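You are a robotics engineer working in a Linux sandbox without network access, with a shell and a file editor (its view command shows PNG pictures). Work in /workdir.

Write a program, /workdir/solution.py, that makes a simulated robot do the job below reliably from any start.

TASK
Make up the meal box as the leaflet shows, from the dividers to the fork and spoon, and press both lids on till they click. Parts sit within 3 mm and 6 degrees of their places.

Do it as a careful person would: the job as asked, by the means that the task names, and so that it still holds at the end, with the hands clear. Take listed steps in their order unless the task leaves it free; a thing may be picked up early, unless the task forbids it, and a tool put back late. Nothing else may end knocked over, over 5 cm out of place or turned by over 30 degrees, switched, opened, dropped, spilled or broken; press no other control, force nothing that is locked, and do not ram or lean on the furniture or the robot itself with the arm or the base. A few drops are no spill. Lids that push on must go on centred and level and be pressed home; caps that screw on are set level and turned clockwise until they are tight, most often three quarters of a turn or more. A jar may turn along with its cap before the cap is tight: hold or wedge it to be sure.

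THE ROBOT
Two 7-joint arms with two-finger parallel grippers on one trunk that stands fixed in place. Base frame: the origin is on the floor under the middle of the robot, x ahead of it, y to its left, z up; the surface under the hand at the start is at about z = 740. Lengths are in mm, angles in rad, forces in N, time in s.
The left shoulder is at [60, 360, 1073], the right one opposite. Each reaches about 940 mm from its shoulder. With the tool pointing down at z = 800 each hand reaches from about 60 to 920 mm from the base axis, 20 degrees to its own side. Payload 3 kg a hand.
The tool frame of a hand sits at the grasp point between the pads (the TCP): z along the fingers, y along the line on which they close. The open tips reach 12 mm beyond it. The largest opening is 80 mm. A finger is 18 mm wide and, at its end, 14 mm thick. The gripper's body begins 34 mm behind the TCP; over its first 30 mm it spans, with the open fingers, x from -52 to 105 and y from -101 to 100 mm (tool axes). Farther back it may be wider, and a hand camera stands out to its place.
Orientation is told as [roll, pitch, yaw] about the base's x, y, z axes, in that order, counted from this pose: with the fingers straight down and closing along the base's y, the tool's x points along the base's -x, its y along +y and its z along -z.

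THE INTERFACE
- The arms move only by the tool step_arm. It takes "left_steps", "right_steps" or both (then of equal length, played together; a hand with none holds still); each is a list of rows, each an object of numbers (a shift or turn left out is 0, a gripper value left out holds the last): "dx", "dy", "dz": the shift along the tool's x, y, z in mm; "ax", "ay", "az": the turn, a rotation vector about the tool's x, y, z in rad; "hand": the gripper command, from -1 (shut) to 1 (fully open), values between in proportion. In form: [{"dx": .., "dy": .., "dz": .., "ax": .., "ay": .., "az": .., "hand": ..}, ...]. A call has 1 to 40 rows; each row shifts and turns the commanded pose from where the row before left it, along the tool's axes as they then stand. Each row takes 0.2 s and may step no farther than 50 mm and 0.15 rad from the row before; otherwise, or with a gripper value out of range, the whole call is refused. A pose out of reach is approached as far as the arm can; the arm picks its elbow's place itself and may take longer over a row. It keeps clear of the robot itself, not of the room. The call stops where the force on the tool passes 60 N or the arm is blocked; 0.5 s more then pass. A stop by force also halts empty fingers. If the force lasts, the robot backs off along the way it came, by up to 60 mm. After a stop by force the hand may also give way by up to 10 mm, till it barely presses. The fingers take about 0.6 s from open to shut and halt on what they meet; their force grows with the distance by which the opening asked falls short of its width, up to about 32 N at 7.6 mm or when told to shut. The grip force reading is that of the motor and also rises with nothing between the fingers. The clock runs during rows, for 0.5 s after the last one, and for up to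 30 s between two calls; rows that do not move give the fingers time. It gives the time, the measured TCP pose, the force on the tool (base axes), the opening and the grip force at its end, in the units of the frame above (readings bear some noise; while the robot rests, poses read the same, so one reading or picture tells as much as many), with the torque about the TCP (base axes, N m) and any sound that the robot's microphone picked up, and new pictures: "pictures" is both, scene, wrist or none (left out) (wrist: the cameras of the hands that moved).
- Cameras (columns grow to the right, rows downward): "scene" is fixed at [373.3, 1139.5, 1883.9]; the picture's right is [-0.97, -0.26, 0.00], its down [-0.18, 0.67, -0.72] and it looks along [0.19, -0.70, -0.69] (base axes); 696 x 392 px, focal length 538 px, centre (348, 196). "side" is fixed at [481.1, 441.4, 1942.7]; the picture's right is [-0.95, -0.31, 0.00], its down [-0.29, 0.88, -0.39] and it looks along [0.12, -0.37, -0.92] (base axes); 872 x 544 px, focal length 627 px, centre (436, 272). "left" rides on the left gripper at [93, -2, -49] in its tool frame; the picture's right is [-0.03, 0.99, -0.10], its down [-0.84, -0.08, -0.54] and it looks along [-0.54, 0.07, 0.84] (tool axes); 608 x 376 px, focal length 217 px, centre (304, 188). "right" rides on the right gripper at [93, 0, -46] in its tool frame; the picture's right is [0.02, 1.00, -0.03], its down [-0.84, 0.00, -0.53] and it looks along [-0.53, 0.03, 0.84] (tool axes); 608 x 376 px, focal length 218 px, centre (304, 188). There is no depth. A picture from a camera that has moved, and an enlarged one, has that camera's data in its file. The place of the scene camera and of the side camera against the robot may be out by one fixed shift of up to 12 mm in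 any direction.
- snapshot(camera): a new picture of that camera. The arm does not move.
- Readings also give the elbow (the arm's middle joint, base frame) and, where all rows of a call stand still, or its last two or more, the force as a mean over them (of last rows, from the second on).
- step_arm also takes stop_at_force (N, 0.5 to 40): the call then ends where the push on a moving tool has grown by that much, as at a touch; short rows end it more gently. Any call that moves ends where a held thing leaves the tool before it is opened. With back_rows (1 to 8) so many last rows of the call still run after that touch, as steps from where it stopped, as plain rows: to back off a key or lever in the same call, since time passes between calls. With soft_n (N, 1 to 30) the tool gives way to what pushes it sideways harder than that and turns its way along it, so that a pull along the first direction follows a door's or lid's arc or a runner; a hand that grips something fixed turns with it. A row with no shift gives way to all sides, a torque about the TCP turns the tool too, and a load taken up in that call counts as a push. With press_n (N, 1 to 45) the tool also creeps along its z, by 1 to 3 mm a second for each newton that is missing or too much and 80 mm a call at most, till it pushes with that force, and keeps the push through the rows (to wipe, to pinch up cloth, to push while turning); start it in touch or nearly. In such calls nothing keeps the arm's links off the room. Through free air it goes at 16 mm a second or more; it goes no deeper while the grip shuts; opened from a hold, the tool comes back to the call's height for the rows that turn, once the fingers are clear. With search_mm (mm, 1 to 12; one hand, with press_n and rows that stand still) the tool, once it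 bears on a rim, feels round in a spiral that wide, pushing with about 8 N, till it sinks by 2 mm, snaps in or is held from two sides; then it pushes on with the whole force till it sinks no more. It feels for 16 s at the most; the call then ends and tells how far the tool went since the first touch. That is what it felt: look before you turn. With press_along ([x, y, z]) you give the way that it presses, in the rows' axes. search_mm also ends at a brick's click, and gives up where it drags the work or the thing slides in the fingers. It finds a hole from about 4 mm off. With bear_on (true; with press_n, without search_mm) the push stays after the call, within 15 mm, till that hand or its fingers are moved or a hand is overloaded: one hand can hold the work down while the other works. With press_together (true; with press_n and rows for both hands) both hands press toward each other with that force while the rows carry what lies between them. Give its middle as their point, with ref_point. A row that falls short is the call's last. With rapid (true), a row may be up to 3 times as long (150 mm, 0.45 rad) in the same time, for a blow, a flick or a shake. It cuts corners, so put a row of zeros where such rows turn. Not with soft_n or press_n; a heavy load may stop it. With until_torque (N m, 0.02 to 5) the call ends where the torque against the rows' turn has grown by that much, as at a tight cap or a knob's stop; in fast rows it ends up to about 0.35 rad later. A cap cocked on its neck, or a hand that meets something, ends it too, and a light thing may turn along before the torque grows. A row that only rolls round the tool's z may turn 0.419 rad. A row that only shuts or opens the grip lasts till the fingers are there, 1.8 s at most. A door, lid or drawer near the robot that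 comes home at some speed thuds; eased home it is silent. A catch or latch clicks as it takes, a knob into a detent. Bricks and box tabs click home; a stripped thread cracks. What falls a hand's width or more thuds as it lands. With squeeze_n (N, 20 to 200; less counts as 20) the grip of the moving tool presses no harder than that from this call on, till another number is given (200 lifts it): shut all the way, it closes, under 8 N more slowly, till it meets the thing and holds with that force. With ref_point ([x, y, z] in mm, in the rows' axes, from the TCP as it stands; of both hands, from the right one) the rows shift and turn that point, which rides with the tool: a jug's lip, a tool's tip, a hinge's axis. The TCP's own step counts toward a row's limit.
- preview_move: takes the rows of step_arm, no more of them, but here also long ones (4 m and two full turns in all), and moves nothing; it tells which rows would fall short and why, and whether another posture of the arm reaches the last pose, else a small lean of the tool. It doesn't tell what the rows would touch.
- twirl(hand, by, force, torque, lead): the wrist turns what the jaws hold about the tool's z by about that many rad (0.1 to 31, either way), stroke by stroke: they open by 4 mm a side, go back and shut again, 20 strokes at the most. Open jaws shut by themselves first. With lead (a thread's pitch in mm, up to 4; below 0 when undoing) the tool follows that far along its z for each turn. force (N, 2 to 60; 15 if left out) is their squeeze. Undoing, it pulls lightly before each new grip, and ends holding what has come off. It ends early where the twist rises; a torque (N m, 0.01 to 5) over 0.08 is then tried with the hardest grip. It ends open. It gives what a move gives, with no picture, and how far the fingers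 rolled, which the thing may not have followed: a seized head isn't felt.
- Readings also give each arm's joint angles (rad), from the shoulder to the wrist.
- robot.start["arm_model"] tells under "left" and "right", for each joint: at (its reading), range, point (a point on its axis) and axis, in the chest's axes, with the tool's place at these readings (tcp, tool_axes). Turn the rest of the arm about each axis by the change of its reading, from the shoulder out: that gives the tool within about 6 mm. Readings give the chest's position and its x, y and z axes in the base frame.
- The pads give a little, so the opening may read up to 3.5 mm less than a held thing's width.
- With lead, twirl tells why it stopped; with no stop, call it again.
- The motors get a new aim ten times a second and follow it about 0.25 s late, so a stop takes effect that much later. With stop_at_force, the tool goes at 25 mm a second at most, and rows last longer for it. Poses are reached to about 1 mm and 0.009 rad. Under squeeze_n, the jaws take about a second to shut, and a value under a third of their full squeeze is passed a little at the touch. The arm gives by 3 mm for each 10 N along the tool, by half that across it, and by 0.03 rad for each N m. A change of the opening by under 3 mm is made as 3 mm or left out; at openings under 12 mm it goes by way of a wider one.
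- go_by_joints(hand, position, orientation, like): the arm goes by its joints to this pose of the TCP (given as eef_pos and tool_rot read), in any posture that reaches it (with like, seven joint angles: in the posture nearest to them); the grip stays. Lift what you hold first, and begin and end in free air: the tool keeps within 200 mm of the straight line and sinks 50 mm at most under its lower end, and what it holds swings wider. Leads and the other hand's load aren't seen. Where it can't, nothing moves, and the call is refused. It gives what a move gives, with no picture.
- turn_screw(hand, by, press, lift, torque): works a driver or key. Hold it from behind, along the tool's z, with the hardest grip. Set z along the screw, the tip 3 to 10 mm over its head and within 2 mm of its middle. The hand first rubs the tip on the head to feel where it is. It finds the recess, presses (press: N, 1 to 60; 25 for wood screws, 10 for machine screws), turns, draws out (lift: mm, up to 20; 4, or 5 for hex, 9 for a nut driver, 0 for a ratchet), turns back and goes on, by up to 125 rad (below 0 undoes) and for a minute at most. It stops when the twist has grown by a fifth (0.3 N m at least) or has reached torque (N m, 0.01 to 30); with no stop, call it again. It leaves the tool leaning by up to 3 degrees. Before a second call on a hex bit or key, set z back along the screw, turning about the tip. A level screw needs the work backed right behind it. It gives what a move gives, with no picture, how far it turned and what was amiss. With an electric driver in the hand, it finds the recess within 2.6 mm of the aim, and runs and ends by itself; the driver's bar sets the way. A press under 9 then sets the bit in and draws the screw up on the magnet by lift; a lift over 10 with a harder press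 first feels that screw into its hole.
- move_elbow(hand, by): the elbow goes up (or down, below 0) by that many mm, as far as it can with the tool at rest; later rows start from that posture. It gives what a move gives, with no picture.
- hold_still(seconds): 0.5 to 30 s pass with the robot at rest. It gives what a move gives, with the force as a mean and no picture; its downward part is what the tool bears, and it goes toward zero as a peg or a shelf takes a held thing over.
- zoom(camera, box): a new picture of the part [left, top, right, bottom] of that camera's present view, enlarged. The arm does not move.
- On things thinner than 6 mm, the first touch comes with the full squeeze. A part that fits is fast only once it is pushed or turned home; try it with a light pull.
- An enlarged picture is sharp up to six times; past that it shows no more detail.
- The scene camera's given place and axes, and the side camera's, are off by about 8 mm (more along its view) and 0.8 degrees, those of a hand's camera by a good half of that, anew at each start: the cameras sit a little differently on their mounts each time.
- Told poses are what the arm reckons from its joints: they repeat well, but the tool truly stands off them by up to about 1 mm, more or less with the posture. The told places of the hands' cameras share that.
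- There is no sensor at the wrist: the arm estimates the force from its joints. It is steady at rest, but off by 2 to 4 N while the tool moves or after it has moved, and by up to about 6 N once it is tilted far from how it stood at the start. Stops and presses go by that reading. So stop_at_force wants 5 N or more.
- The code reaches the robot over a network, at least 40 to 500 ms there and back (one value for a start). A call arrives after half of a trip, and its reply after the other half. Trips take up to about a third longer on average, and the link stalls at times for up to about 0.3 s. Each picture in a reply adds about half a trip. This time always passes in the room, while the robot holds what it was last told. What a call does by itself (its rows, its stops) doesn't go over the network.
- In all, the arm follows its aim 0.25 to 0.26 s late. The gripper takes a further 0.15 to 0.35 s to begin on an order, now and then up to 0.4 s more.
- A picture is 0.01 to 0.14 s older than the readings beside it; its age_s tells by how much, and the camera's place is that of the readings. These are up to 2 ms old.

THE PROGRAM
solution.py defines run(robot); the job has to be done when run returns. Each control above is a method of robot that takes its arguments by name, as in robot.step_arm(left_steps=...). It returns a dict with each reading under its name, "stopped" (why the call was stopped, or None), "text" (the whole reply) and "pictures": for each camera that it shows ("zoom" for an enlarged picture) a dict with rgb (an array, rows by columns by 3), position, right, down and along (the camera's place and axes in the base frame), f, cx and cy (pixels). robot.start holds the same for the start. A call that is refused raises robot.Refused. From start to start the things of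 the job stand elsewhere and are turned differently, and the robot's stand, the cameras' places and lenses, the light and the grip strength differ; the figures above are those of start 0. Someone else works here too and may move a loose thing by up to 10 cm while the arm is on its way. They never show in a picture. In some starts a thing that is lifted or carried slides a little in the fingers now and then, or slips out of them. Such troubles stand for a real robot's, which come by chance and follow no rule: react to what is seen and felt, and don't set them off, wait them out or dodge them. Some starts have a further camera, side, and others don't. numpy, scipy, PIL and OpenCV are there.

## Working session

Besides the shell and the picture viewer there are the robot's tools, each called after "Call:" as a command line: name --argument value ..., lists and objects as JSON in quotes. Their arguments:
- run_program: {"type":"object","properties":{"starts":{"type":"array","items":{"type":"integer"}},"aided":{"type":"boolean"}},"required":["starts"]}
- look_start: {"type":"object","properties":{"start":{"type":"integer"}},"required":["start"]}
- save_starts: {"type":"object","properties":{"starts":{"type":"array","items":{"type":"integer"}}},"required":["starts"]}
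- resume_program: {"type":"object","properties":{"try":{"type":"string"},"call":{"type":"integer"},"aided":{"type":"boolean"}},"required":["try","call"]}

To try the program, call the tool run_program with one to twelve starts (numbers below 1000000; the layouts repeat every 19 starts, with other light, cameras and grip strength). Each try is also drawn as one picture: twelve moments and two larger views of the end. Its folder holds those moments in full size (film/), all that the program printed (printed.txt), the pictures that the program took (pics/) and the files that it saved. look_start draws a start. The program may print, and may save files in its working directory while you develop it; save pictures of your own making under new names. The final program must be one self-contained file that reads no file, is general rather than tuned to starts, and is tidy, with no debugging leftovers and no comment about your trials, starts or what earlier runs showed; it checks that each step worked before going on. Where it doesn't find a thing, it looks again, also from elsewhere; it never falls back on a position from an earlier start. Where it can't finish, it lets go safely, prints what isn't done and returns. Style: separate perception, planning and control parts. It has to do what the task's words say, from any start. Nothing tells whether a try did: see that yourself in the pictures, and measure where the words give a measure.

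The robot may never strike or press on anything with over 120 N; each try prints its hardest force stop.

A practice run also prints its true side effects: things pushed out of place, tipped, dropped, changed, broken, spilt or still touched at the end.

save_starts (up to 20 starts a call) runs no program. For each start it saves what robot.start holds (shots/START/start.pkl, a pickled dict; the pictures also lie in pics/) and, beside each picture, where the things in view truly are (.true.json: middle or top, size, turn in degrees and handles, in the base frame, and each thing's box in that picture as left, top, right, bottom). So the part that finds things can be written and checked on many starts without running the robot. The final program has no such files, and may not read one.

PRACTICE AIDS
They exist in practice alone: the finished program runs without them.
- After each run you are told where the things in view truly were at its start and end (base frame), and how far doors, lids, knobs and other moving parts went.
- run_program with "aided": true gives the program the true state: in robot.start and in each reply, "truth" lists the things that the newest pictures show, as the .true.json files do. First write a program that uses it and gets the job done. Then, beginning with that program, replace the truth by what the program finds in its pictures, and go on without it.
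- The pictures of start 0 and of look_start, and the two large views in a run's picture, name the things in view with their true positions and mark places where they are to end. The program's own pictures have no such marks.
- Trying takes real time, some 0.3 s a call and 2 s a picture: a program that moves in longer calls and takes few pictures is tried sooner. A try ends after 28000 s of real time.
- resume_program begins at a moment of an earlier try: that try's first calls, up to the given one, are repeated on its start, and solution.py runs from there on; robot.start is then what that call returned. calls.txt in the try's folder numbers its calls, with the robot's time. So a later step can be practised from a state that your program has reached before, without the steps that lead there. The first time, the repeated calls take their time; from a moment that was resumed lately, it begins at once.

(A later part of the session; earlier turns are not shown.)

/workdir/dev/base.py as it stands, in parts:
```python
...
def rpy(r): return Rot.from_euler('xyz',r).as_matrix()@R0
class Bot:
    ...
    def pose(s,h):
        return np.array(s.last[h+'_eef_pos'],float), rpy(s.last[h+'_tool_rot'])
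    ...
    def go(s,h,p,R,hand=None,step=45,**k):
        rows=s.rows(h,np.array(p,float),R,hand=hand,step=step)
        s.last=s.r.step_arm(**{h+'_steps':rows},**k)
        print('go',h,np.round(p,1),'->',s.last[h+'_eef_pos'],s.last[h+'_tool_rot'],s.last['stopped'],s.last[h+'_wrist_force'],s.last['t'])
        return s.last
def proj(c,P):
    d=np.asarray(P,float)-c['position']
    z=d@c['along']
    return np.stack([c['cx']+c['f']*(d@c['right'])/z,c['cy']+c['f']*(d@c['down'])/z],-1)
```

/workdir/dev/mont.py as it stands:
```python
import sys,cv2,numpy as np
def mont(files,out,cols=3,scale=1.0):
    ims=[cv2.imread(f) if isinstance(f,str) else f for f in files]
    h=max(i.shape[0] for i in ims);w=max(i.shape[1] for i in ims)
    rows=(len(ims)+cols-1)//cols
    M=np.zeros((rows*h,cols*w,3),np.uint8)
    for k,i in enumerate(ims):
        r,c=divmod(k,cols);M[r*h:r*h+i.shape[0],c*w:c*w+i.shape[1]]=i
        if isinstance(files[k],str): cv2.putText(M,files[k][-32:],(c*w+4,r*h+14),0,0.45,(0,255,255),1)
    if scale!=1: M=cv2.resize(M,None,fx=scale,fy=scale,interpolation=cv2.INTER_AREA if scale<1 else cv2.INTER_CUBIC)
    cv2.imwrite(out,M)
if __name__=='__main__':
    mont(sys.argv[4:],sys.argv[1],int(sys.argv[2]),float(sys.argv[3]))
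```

```bash
cd /workdir; ls -R runs/002_start0; head -30 runs/002_start0/printed.txt; cat runs/002_start0/calls.txt
```

```text
runs/002_start0:
calls.txt
film
film.png
pics
printed.txt
solution.py

runs/002_start0/film:
00_0s.png
01_0s.png
02_3s.png
03_3s.png
04_3s.png
05_3s.png
06_10s.png
07_10s.png
08_10s.png
09_10s.png
10_13s.png
11_13s.png

runs/002_start0/pics:
000_left.json
000_left.png
000_right.json
000_right.png
000_scene.json
000_scene.png
000_side.json
000_side.png
001_zoom.json
001_zoom.png
002_right.json
002_right.png
002_scene.json
002_scene.png
003_zoom.json
003_zoom.png
004_zoom.json
004_zoom.png
005_zoom.json
005_zoom.png
006_zoom.json
006_zoom.png
007_zoom.json
007_zoom.png
008_right.json
008_right.png
009_zoom.json
009_zoom.png
010_left.json
010_left.png
012_zoom.json
012_zoom.png
013_right.json
013_right.png
014_zoom.json
014_zoom.png
2.01 times; it has an f, cx and cy of its own
{'position': array([ 481.1,  441.4, 1942.7]), 'right': array([-0.9501, -0.312 ,  0.    ]), 'down': array([-0.2874,  0.8754, -0.3887]), 'along': array([ 0.1212, -0.3693, -0.9214]), 'f': 1263.7, 'cx': 878.5, 'cy': 527.9, 'age_s': 0.083, 'rgb': (544, 872, 3)}
go right [ 850  -80 1000] -> [850.0, -79.3, 1000.1] [-0.002, -0.396, -0.002] None [0.1, -0.8, 0.8] 2.7
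t: 2.7
left_eef_pos: [457.4, 727.3, 980.0]
left_tool_rot: [0.002, 0.0, -0.004]
left_wrist_force: [0.5, 0.0, -0.2]
left_ft_torque: [0.14, 0.22, 0.14]
left_finger_gap: 80.0
left_grip_force: 0.1
left_joint angles: [-0.702, 0.093, -0.045, 2.206, 0.003, 0.843, -0.75]
left_elbow: [141.9, 434.1, 1379.9]
right_eef_pos: [850.0, -79.3, 1000.1]
right_tool_rot: [-0.002, -0.396, -0.002]
right_wrist_force: [0.1, -0.8, 0.8]
right_ft_torque: [0.19, -0.21, 0.06]
right_finger_gap: 80.0
right_grip_force: 0.0
right_joint angles: [0.318, 0.86, 0.075, 1.065, -0.257, 0.86, 0.49]
right_elbow: [337.1, -262.9, 1216.1]
right joints allow a turn about the tool's z of: [1.745, -4.363]
chest position: [-0.2, 0.0, 1072.8]
chest axes: [[1.0, 0.0, 0.0002], [0.0, 1.0, 0.0], [-0.0002, 0.0, 1.0]]
dict_keys(['stopped', 'text', 't', 'left_eef_pos', 'left_tool_rot', 'left_wrist_force', 'left_ft_torque', 'left_finger_gap', 'left_grip_force', 'left_joint angles', 'left_elbow', 'right_eef_pos', 'right_tool_rot', 'right_wrist_force', 'right_ft_torque', 'right_finger_gap', 'right_grip_force', 'right_joint angles', 'right_elbow', "right joints allow a turn about the tool's z of", 'chest position', 'chest axes', 'truth', 'pictures'])
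{'position': array([ 745.4,  -78.8, 1005.8]), 'right': array([-0.0256,  0.9995,  0.0213]), 'down': array([ 0.5707, -0.0028,  0.8212]), 'along': array([ 0.8208,  0.0331, -0.5702]), 'f': 435.2, 'cx': 304.0, 'cy': 188.0, 'age_s': 0.096, 'rgb': (376, 608, 3)}
{'position': array([ 745.2,  -79.3, 1005.8]), 'right': array([-0.0251,  0.9995,  0.0213]), 'down': array([ 0.5702, -0.0032,  0.8216]), 'along': array([ 0.8212,  0.0328, -0.5697]), 'f': 435.2, 'cx': 508.0, 'cy': 376.0, 'age_s': 0.081, 'rgb': (376, 608, 3)}
{'position': array([ 745.5,  -79.4, 1006.1]), 'right': array([-0.0249,  0.9995,  0.0216]), 'down': array([ 0.57  , -0.0035,  0.8217]), 'along': array([ 0.8213,  0.0328, -0.5696]), 'f': 435.2, 'cx': 100.0, 'cy': 376.0, 'age_s': 0.109, 'rgb': (376, 608, 3)}
{'position': array([ 745.4,  -79.4, 1006.2]), 'right': array([-0.025 ,  0.9995,  0.0216]), 'down': array([ 0.5701, -0.0035,  0.8216]), 'along': array([ 0.8212,  0.0328, -0.5697]), 'f': 435.2, 'cx': 508.0, 'cy': 0.0, 'age_s': 0.094, 'rgb': (376, 608, 3)}
{'position': array([ 745.4,  -79.4, 1006.2]), 'right': array([-0.025 ,  0.9995,  0.0216]), 'down': array([ 0.5701, -0.0035,  0.8216]), 'along': array([ 0.8212,  0.0328, -0.5698]), 'f': 435.2, 'cx': 100.0, 'cy': 0.0, 'age_s': 0.098, 'rgb': (376, 608, 3)}
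go right [740 -69 900] -> [740.2, -69.5, 899.2] [0.002, 0.298, 0.005] None [0.5, -2.1, 0.8] 6.0
1 0.1 s zoom
2 2.7 s step_arm
3 3.0 s zoom
4 3.3 s zoom
5 3.5 s zoom
6 3.8 s zoom
7 4.1 s zoom
8 6.0 s step_arm
9 6.3 s zoom
10 9.8 s step_arm
11 10.1 s zoom
12 12.3 s step_arm
13 12.6 s zoom
```

View /workdir/runs/002_start0/film.png

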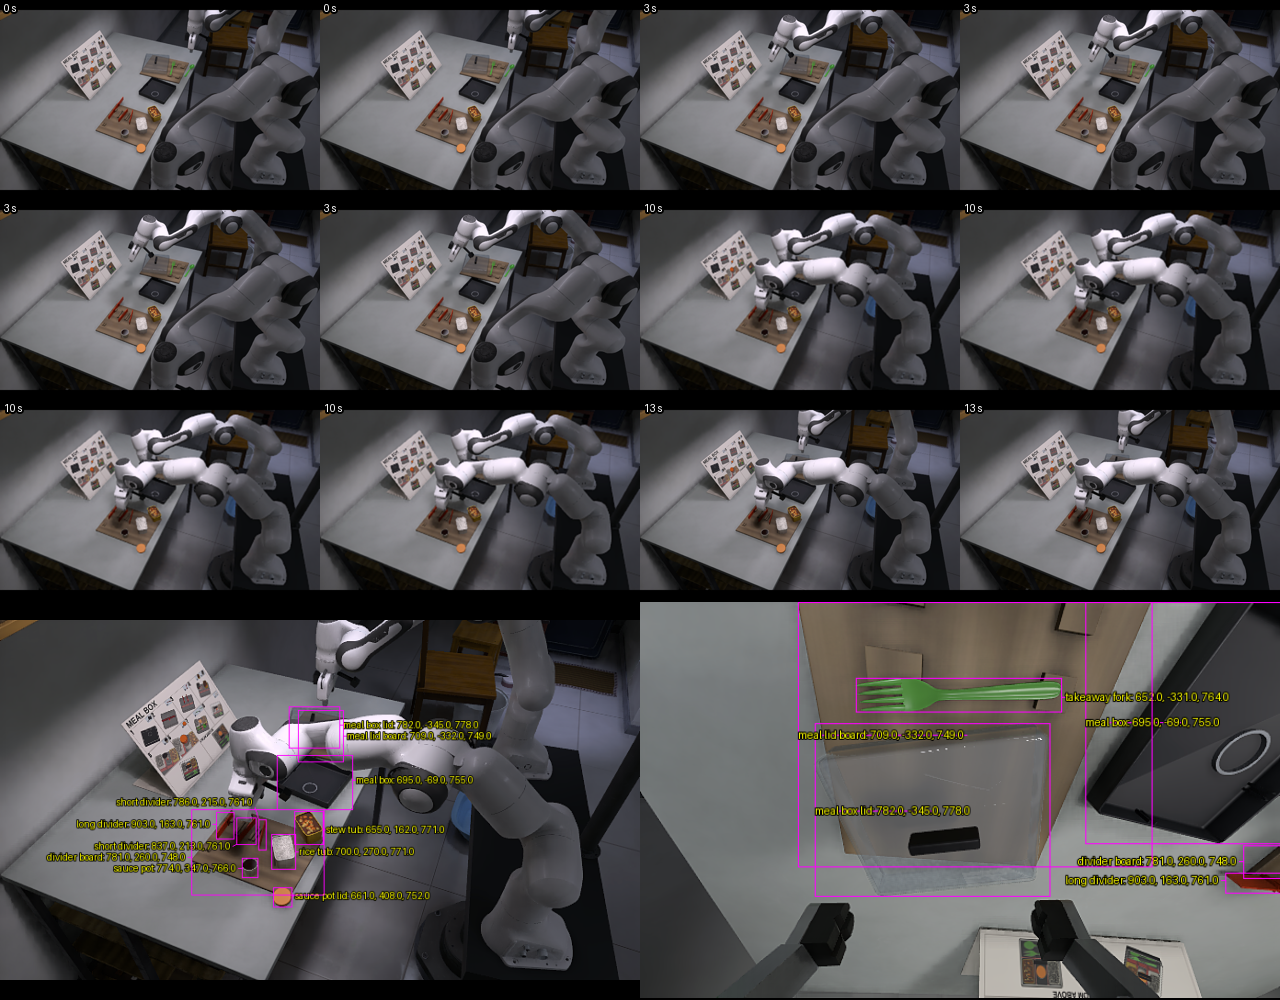

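```bash
cd /workdir; P=runs/002_start0/pics; python3 - <<'E'
import sys;sys.path.insert(0,'dev')
from mont import *
P='runs/002_start0/pics/'
ims=[cv2.rotate(cv2.imread(P+f+'.png'),cv2.ROTATE_180) for f in ['002_right','003_zoom','007_zoom','006_zoom','008_right','009_zoom','010_left','012_zoom','014_zoom']]
mont(ims,'view/a.png',3)
E
```

```text
(no output)
```

View /workdir/view/a.png

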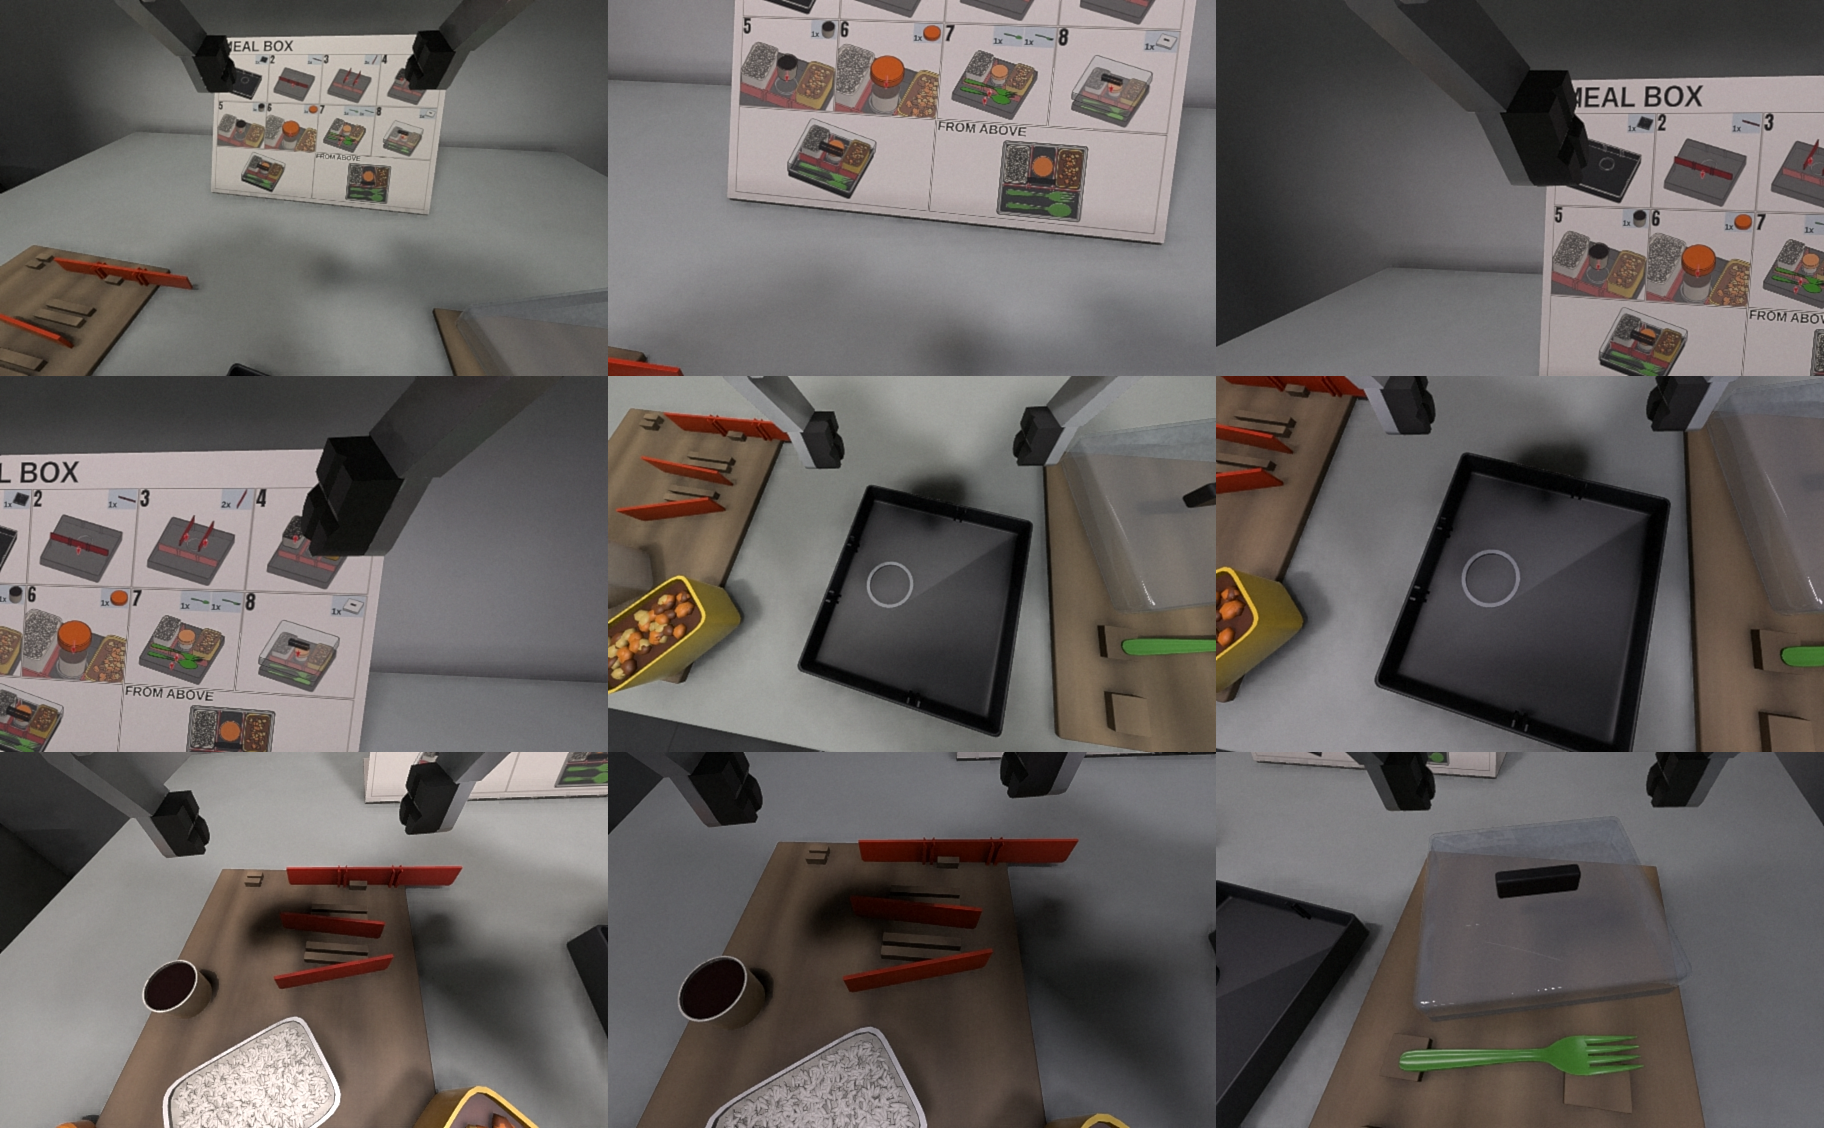

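View /workdir/runs/002_start0/pics/001_zoom.png

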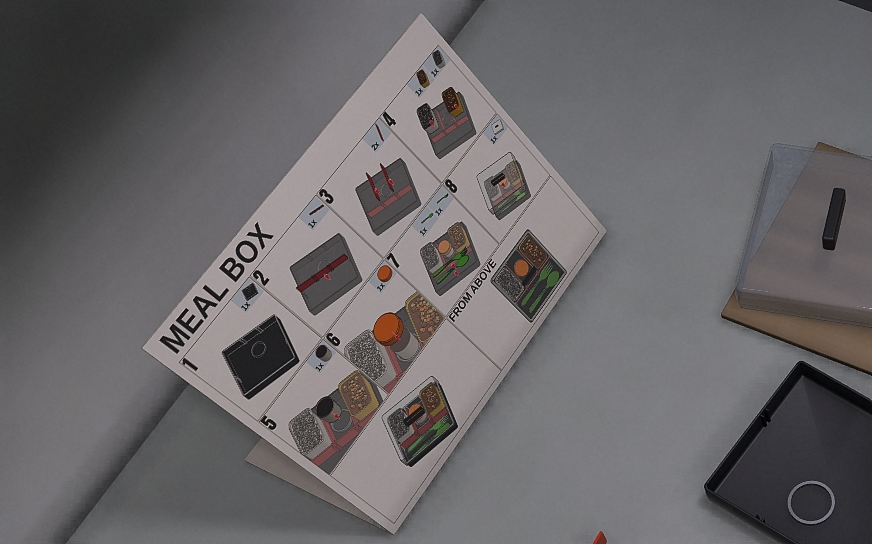

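```bash
cd /workdir; python3 - <<'E'
import sys;sys.path.insert(0,'dev')
from mont import *
ref=cv2.imread('runs/002_start0/pics/001_zoom.png')
src=np.float32([[142,348],[421,13],[607,231],[394,533]]);dst=np.float32([[0,0],[440,0],[440,330],[0,330]])
H0=cv2.getPerspectiveTransform(src,dst)
T=cv2.warpPerspective(ref,H0,(440,330))
sift=cv2.SIFT_create()
k0,d0=sift.detectAndCompute(T,None)
out=[]
for i in range(20):
    best=None
    for c in ('side','scene'):
        im=cv2.imread(f'shots/{i}/pics/000_{c}.png'); im=cv2.resize(im,None,fx=2,fy=2,interpolation=cv2.INTER_CUBIC)
        k,d=sift.detectAndCompute(im,None)
        m=[a for a,b in cv2.BFMatcher().knnMatch(d0,d,k=2) if a.distance<0.8*b.distance]
        if len(m)<6: continue
        H,inl=cv2.findHomography(np.float32([k[a.trainIdx].pt for a in m]),np.float32([k0[a.queryIdx].pt for a in m]),cv2.RANSAC,4)
        if H is not None and (best is None or inl.sum()>best[0]): best=(inl.sum(),cv2.warpPerspective(im,H,(440,330)))
    o=best[1]; cv2.putText(o,str(i),(300,25),0,0.8,(0,0,255),2); out.append(o)
mont(out,'view/a.png',5,0.9)
E
```

```text
(no output)
```

View /workdir/view/a.png

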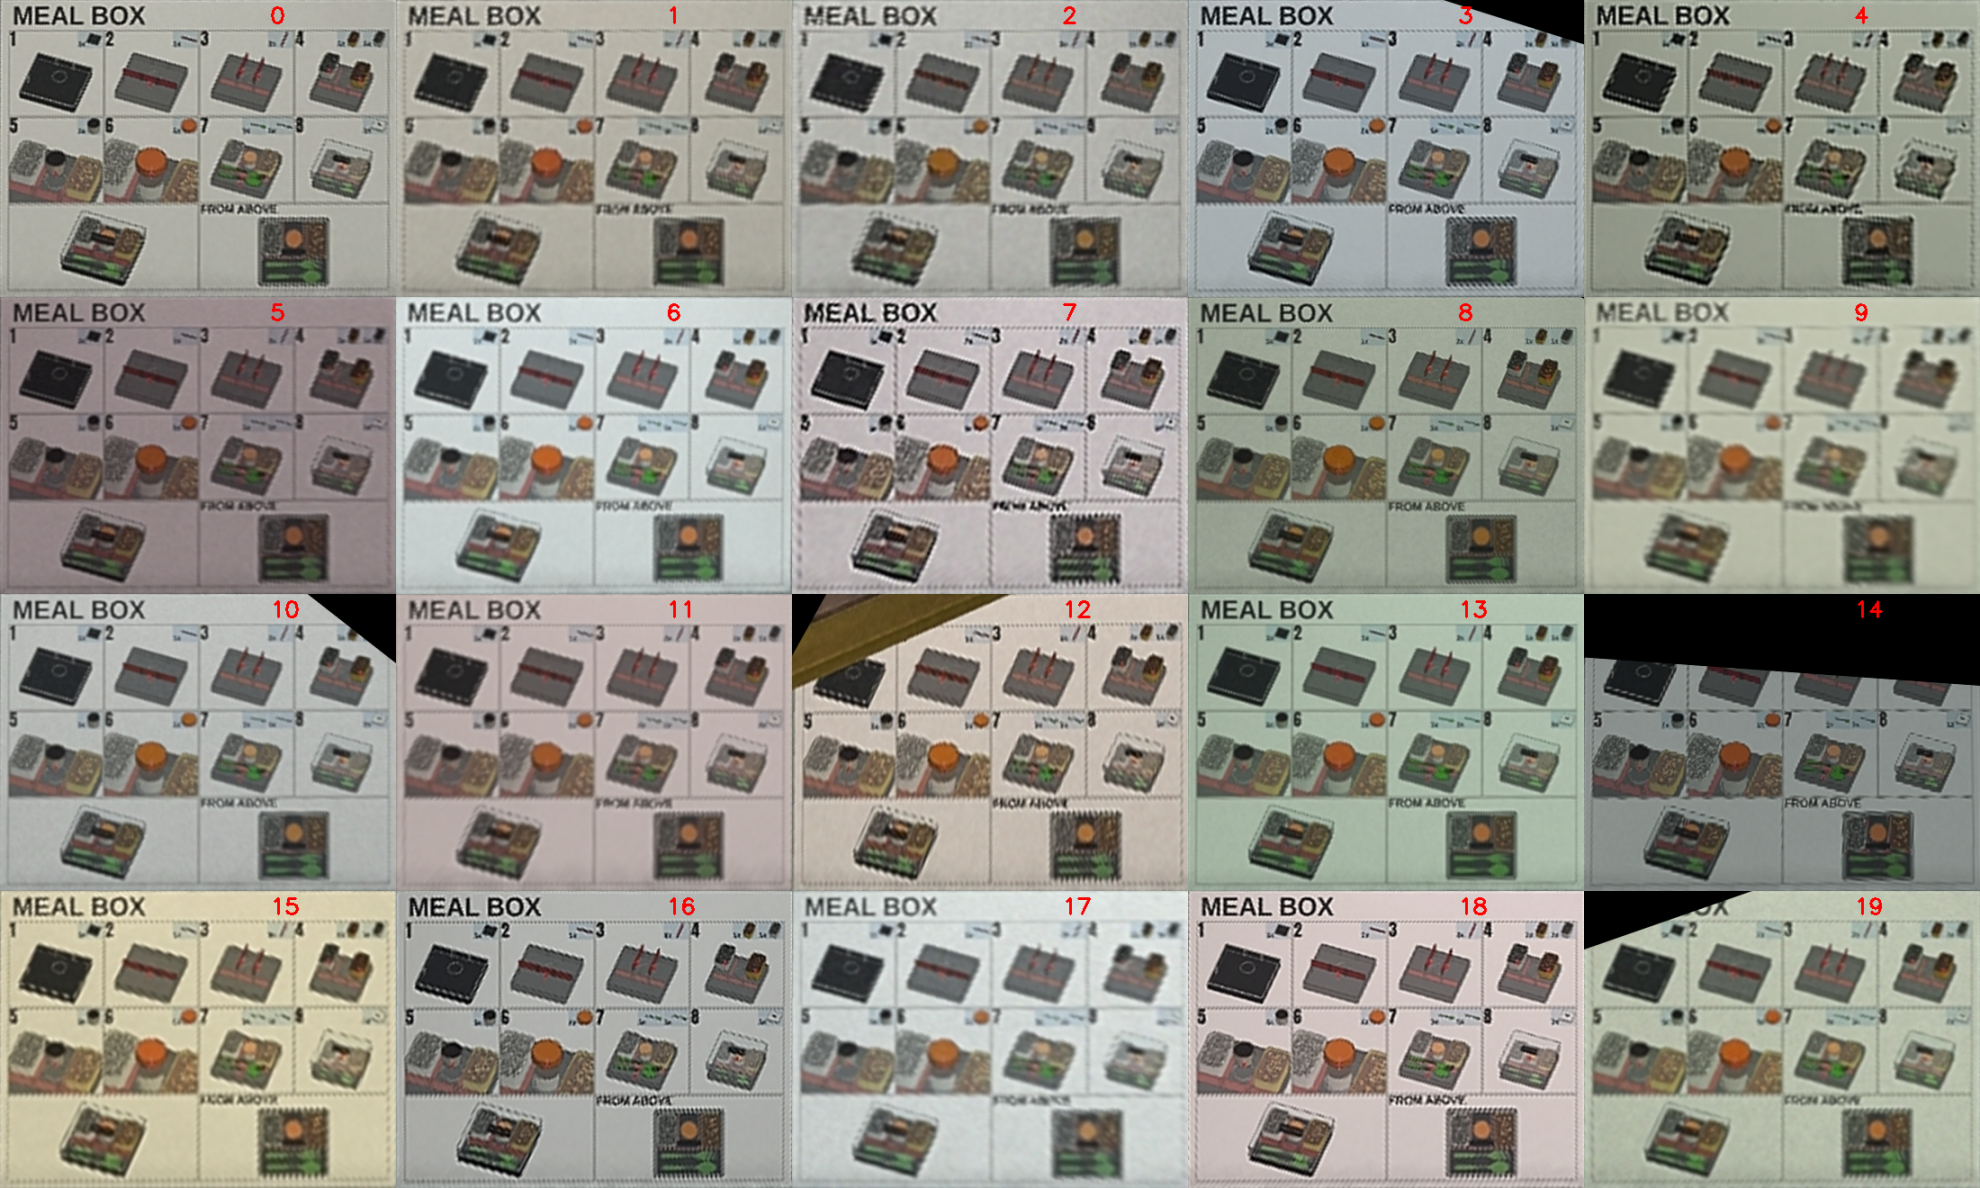

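```bash
cd /workdir; cat >> dev/base.py <<'E'
LOG=[]
def cam_of(b,h):
    c=b.r.start['pictures'][h]; p=np.array(b.r.start[h+'_eef_pos']);R=rpy(b.r.start[h+'_tool_rot'])
    p1,R1=b.pose(h); M=R1@R.T
    return dict(position=p1+M@(c['position']-p),right=M@c['right'],down=M@c['down'],along=M@c['along'],f=c['f'],cx=c['cx'],cy=c['cy'])
def zoom_at(b,h,P,k,tag=''):
    u,v=proj(cam_of(b,h),P); w,hh=304/k,188/k
    u=min(max(u,w),608-w); v=min(max(v,hh),376-hh)
    z=b.r.zoom(camera=h,box=[float(u-w),float(v-hh),float(u+w),float(v+hh)])
    LOG.append(dict(tag=tag,hand=h,pic=z['pictures']['zoom'],pose=b.pose(h),keys=list(z.keys()),truth=z.get('truth')))
    return z
def view(b,h,P,dist,r,back=0.0):
    """camera at dist from P, which lies on the optical axis (turned by back toward the tool's z)"""
    R=rpy(r); a=0.56-back
    C=np.array(P)-R@np.array([-np.sin(a),0,np.cos(a)])*dist
    b.go(h,C-R@np.array([93,0,-48.]),R)
    b.last=b.r.hold_still(seconds=0.6)
def dump():
    pickle.dump(LOG,open('log.pkl','wb'))
E
cat dev/base.py > solution.py; cat >> solution.py <<'E'
def run(robot):
    b=Bot(robot)
    r=b.go('right',[880,-150,980],rpy([0,-0.55,0]),pictures='wrist')
    b.last=robot.hold_still(seconds=0.6)
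    print(r['truth'])
    zoom_at(b,'right',[1150,-210,800],5,'above')
    zoom_at(b,'right',[1150,-210,800],1.0,'above')
    zoom_at(b,'right',[1190,-170,870],6,'s7')
    view(b,'right',[695,-69,760],170,[0,0.4,0],0.1)
    zoom_at(b,'right',[695,-69,760],1.2,'box')
    c,s=np.cos(np.radians(-15)),np.sin(np.radians(-15))
    B=lambda x,y,z:[695+c*x-s*y,-69+s*x+c*y,z]
    for x,y in((95,-15),(-95,-15),(30,88),(-30,88),(95,88),(-95,-88)):
        zoom_at(b,'right',B(x,y,760),6,'slot')
    zoom_at(b,'right',B(0,36,745),4,'ring')
    view(b,'right',B(95,-15,760),130,[0,0,-0.26],-0.2)
    zoom_at(b,'right',B(95,-15,760),6,'slot')
    zoom_at(b,'right',B(30,88,760),4,'slot')
    zoom_at(b,'right',B(0,36,745),2,'ring')
    view(b,'right',[782,-345,770],230,[0,0,0],-0.1)
    zoom_at(b,'right',[782,-345,770],2,'lid')
    zoom_at(b,'right',[690,-260,760],5,'lid')
    view(b,'right',[652,-331,764],150,[0,0,0],-0.1)
    zoom_at(b,'right',[652,-331,764],2.2,'fork')
    view(b,'left',[903,163,761],140,[0,0,0],-0.1)
    zoom_at(b,'left',[903,163,761],2,'long')
    zoom_at(b,'left',[900,133,761],6,'long')
    view(b,'left',[903,163,761],140,[0,0.1,0],0.46)
    zoom_at(b,'left',[900,133,771],6,'long')
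    view(b,'left',[774,347,766],150,[0,0,0],-0.2)
    zoom_at(b,'left',[774,347,766],4,'pot')
    view(b,'left',[655,162,771],190,[0,-0.1,0],-0.2)
    zoom_at(b,'left',[655,162,771],3,'stew')
    zoom_at(b,'left',[700,270,771],3,'rice')
    view(b,'left',[661,408,752],150,[0,-0.1,0],-0.2)
    zoom_at(b,'left',[661,408,752],4,'potlid')
    dump(); print(LOG[0]['keys'])
E
```

```text
(no output)
```

Call:
run_program --starts '[0]' --aided true

```text
start 0: the program ran to its end; ended at 41 s after 44 calls; force stops 0; side effects: none; picture: runs/003_start0/film.png
truly, at the start (base frame, mm): meal box middle [695.0, -69.0, 755.0], turned -15.0 degrees; long divider middle [903.0, 163.0, 761.0], turned -97.0 degrees; short divider middle [837.0, 213.0, 761.0], turned 77.0 degrees; short divider middle [786.0, 215.0, 761.0], turned 98.0 degrees; rice tub middle [700.0, 270.0, 771.0], turned -153.0 degrees; stew tub middle [655.0, 162.0, 771.0], turned 42.0 degrees; sauce pot middle [774.0, 347.0, 766.0], turned 79.0 degrees; takeaway fork middle [652.0, -331.0, 764.0], turned -87.0 degrees; takeaway spoon middle [526.0, -354.0, 745.0], turned -104.0 degrees; sauce pot lid middle [661.0, 408.0, 752.0], turned -113.0 degrees; meal box lid middle [782.0, -345.0, 778.0], turned 98.0 degrees; meal lid board middle [709.0, -332.0, 749.0], turned -96.0 degrees
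truly, at the end (base frame, mm): meal box middle [695.0, -69.0, 755.0], turned -15.0 degrees; long divider middle [903.0, 163.0, 761.0], turned -97.0 degrees; short divider middle [837.0, 213.0, 761.0], turned 77.0 degrees; short divider middle [786.0, 215.0, 761.0], turned 98.0 degrees; rice tub middle [700.0, 270.0, 771.0], turned -153.0 degrees; stew tub middle [655.0, 162.0, 771.0], turned 42.0 degrees; sauce pot middle [774.0, 347.0, 766.0], turned 79.0 degrees; takeaway fork middle [652.0, -331.0, 764.0], turned -87.0 degrees; takeaway spoon middle [526.0, -354.0, 745.0], turned -104.0 degrees; sauce pot lid middle [661.0, 408.0, 752.0], turned -113.0 degrees; meal box lid middle [782.0, -345.0, 778.0], turned 98.0 degrees; meal lid board middle [709.0, -332.0, 749.0], turned -96.0 degrees; divider board middle [781.0, 260.0, 748.0], turned -99.0 degrees; goods board middle [965.0, 414.0, 504.0], turned -98.0 degrees
: 0, 'foot_top_z': [749.0, 774.0]}, {'name': 'short divider', 'centre': [786.0, 215.0, 761.0], 'size': [101.0, 3.0, 25.0], 'yaw': 98.0, 'tilt': 0, 'foot_top_z': [749.0, 774.0]}, {'name': 'rice tub', 'centre': [700.0, 270.0, 771.0], 'size': [57.0, 93.0, 44.0], 'yaw': -153.0, 'tilt': 0, 'foot_top_z': [749.0, 793.0]}, {'name': 'stew tub', 'centre': [655.0, 162.0, 771.0], 'size': [57.0, 93.0, 44.0], 'yaw': 42.0, 'tilt': 0, 'foot_top_z': [749.0, 793.0]}, {'name': 'sauce pot', 'centre': [774.0, 347.0, 766.0], 'size': [44.0, 44.0, 34.0], 'yaw': 79.0, 'tilt': 0, 'foot_top_z': [749.0, 783.0]}, {'name': 'takeaway fork', 'centre': [652.0, -331.0, 764.0], 'size': [164.0, 25.0, 12.0], 'yaw': -87.0, 'tilt': 0, 'foot_top_z': [758.0, 770.0]}, {'name': 'takeaway spoon', 'centre': [526.0, -354.0, 745.0], 'size': [157.0, 34.0, 12.0], 'yaw': -104.0, 'tilt': 0, 'foot_top_z':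 [739.0, 752.0]}, {'name': 'sauce pot lid', 'centre': [661.0, 408.0, 752.0], 'size': [51.0, 51.0, 12.0], 'yaw': -113.0, 'tilt': 14, 'foot_top_z': [737.0, 766.0]}, {'name': 'meal box lid', 'centre': [782.0, -345.0, 778.0], 'size': [203.0, 187.0, 58.0], 'yaw': 98.0, 'tilt': 0, 'foot_top_z': [749.0, 807.0]}, {'name': 'meal box leaflet', 'centre': [1166.0, -93.0, 872.0], 'size': [420.0, 193.0, 265.0], 'yaw': -99.0, 'tilt': 0, 'foot_top_z': [740.0, 1005.0]}, {'name': 'meal lid board', 'centre': [709.0, -332.0, 749.0], 'size': [260.0, 305.0, 18.0], 'yaw': -96.0, 'tilt': 0, 'foot_top_z': [740.0, 758.0]}]
go right [751.8 -69.  849.3] -> [780.7, -87.5, 879.1] [0.0, 0.182, 0.002] None [-0.1, -0.1, -1.0] 6.7
go right [ 786.2 -109.   806.2] -> [786.1, -108.5, 806.6] [0.003, -0.001, -0.264] None [0.4, 0.1, 0.0] 11.6
go right [ 734.  -345.   903.7] -> [734.6, -345.0, 904.1] [-0.005, -0.005, 0.002] None [-0.3, 0.3, 0.2] 16.3
go right [ 653.  -331.   834.5] -> [653.1, -331.1, 834.7] [0.002, 0.005, 0.0] None [-0.7, 1.0, -0.2] 20.1
go left [910.2 163.  823.6] -> [856.3, 229.7, 841.7] [0.002, 0.0, 0.0] None [1.8, 0.5, -0.4] 25.9
go left [990.7 163.  844. ] -> [856.9, 230.3, 842.6] [0.002, -0.002, -0.002] None [1.8, 0.6, -0.8] 28.5
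go left [763.7 347.  826.7] -> [762.7, 345.8, 826.6] [-0.004, 0.0, 0.005] None [1.0, -0.3, -0.2] 31.9
go left [608.3 162.  856.5] -> [607.4, 162.9, 856.4] [-0.002, -0.103, 0.002] None [-0.6, 1.2, -1.8] 35.3
go left [644.7 408.  811.4] -> [645.3, 408.5, 812.4] [-0.005, -0.099, -0.003] None [0.0, 1.2, -0.8] 39.0
['stopped', 'text', '5.00 times; it has an f, cx and cy of its own', 'truth', 'pictures']
```

```bash
cd /workdir; ls runs/003_start0
```

```text
calls.txt
film
film.png
log.pkl
pics
printed.txt
solution.py
```

```bash
cd /workdir; python3 - <<'E'
import sys,pickle;sys.path.insert(0,'dev')
from mont import *
L=pickle.load(open('runs/003_start0/log.pkl','rb'))
def im(i,g=0.6):
    a=L[i]['pic']['rgb'][::-1,::-1,::-1]
    a=(255*(a/255.)**g).astype(np.uint8).copy(); cv2.putText(a,f"{i} {L[i]['tag']}",(5,20),0,0.6,(0,255,255),1); return a
print(len(L))
mont([im(i) for i in (0,2,3,4,6,10,11,12,13)],'view/a.png',3)
mont([im(i,0.7) for i in (14,15,16,17,18,20,21,22,23)],'view/b.png',3)
E
```

```text
24
```

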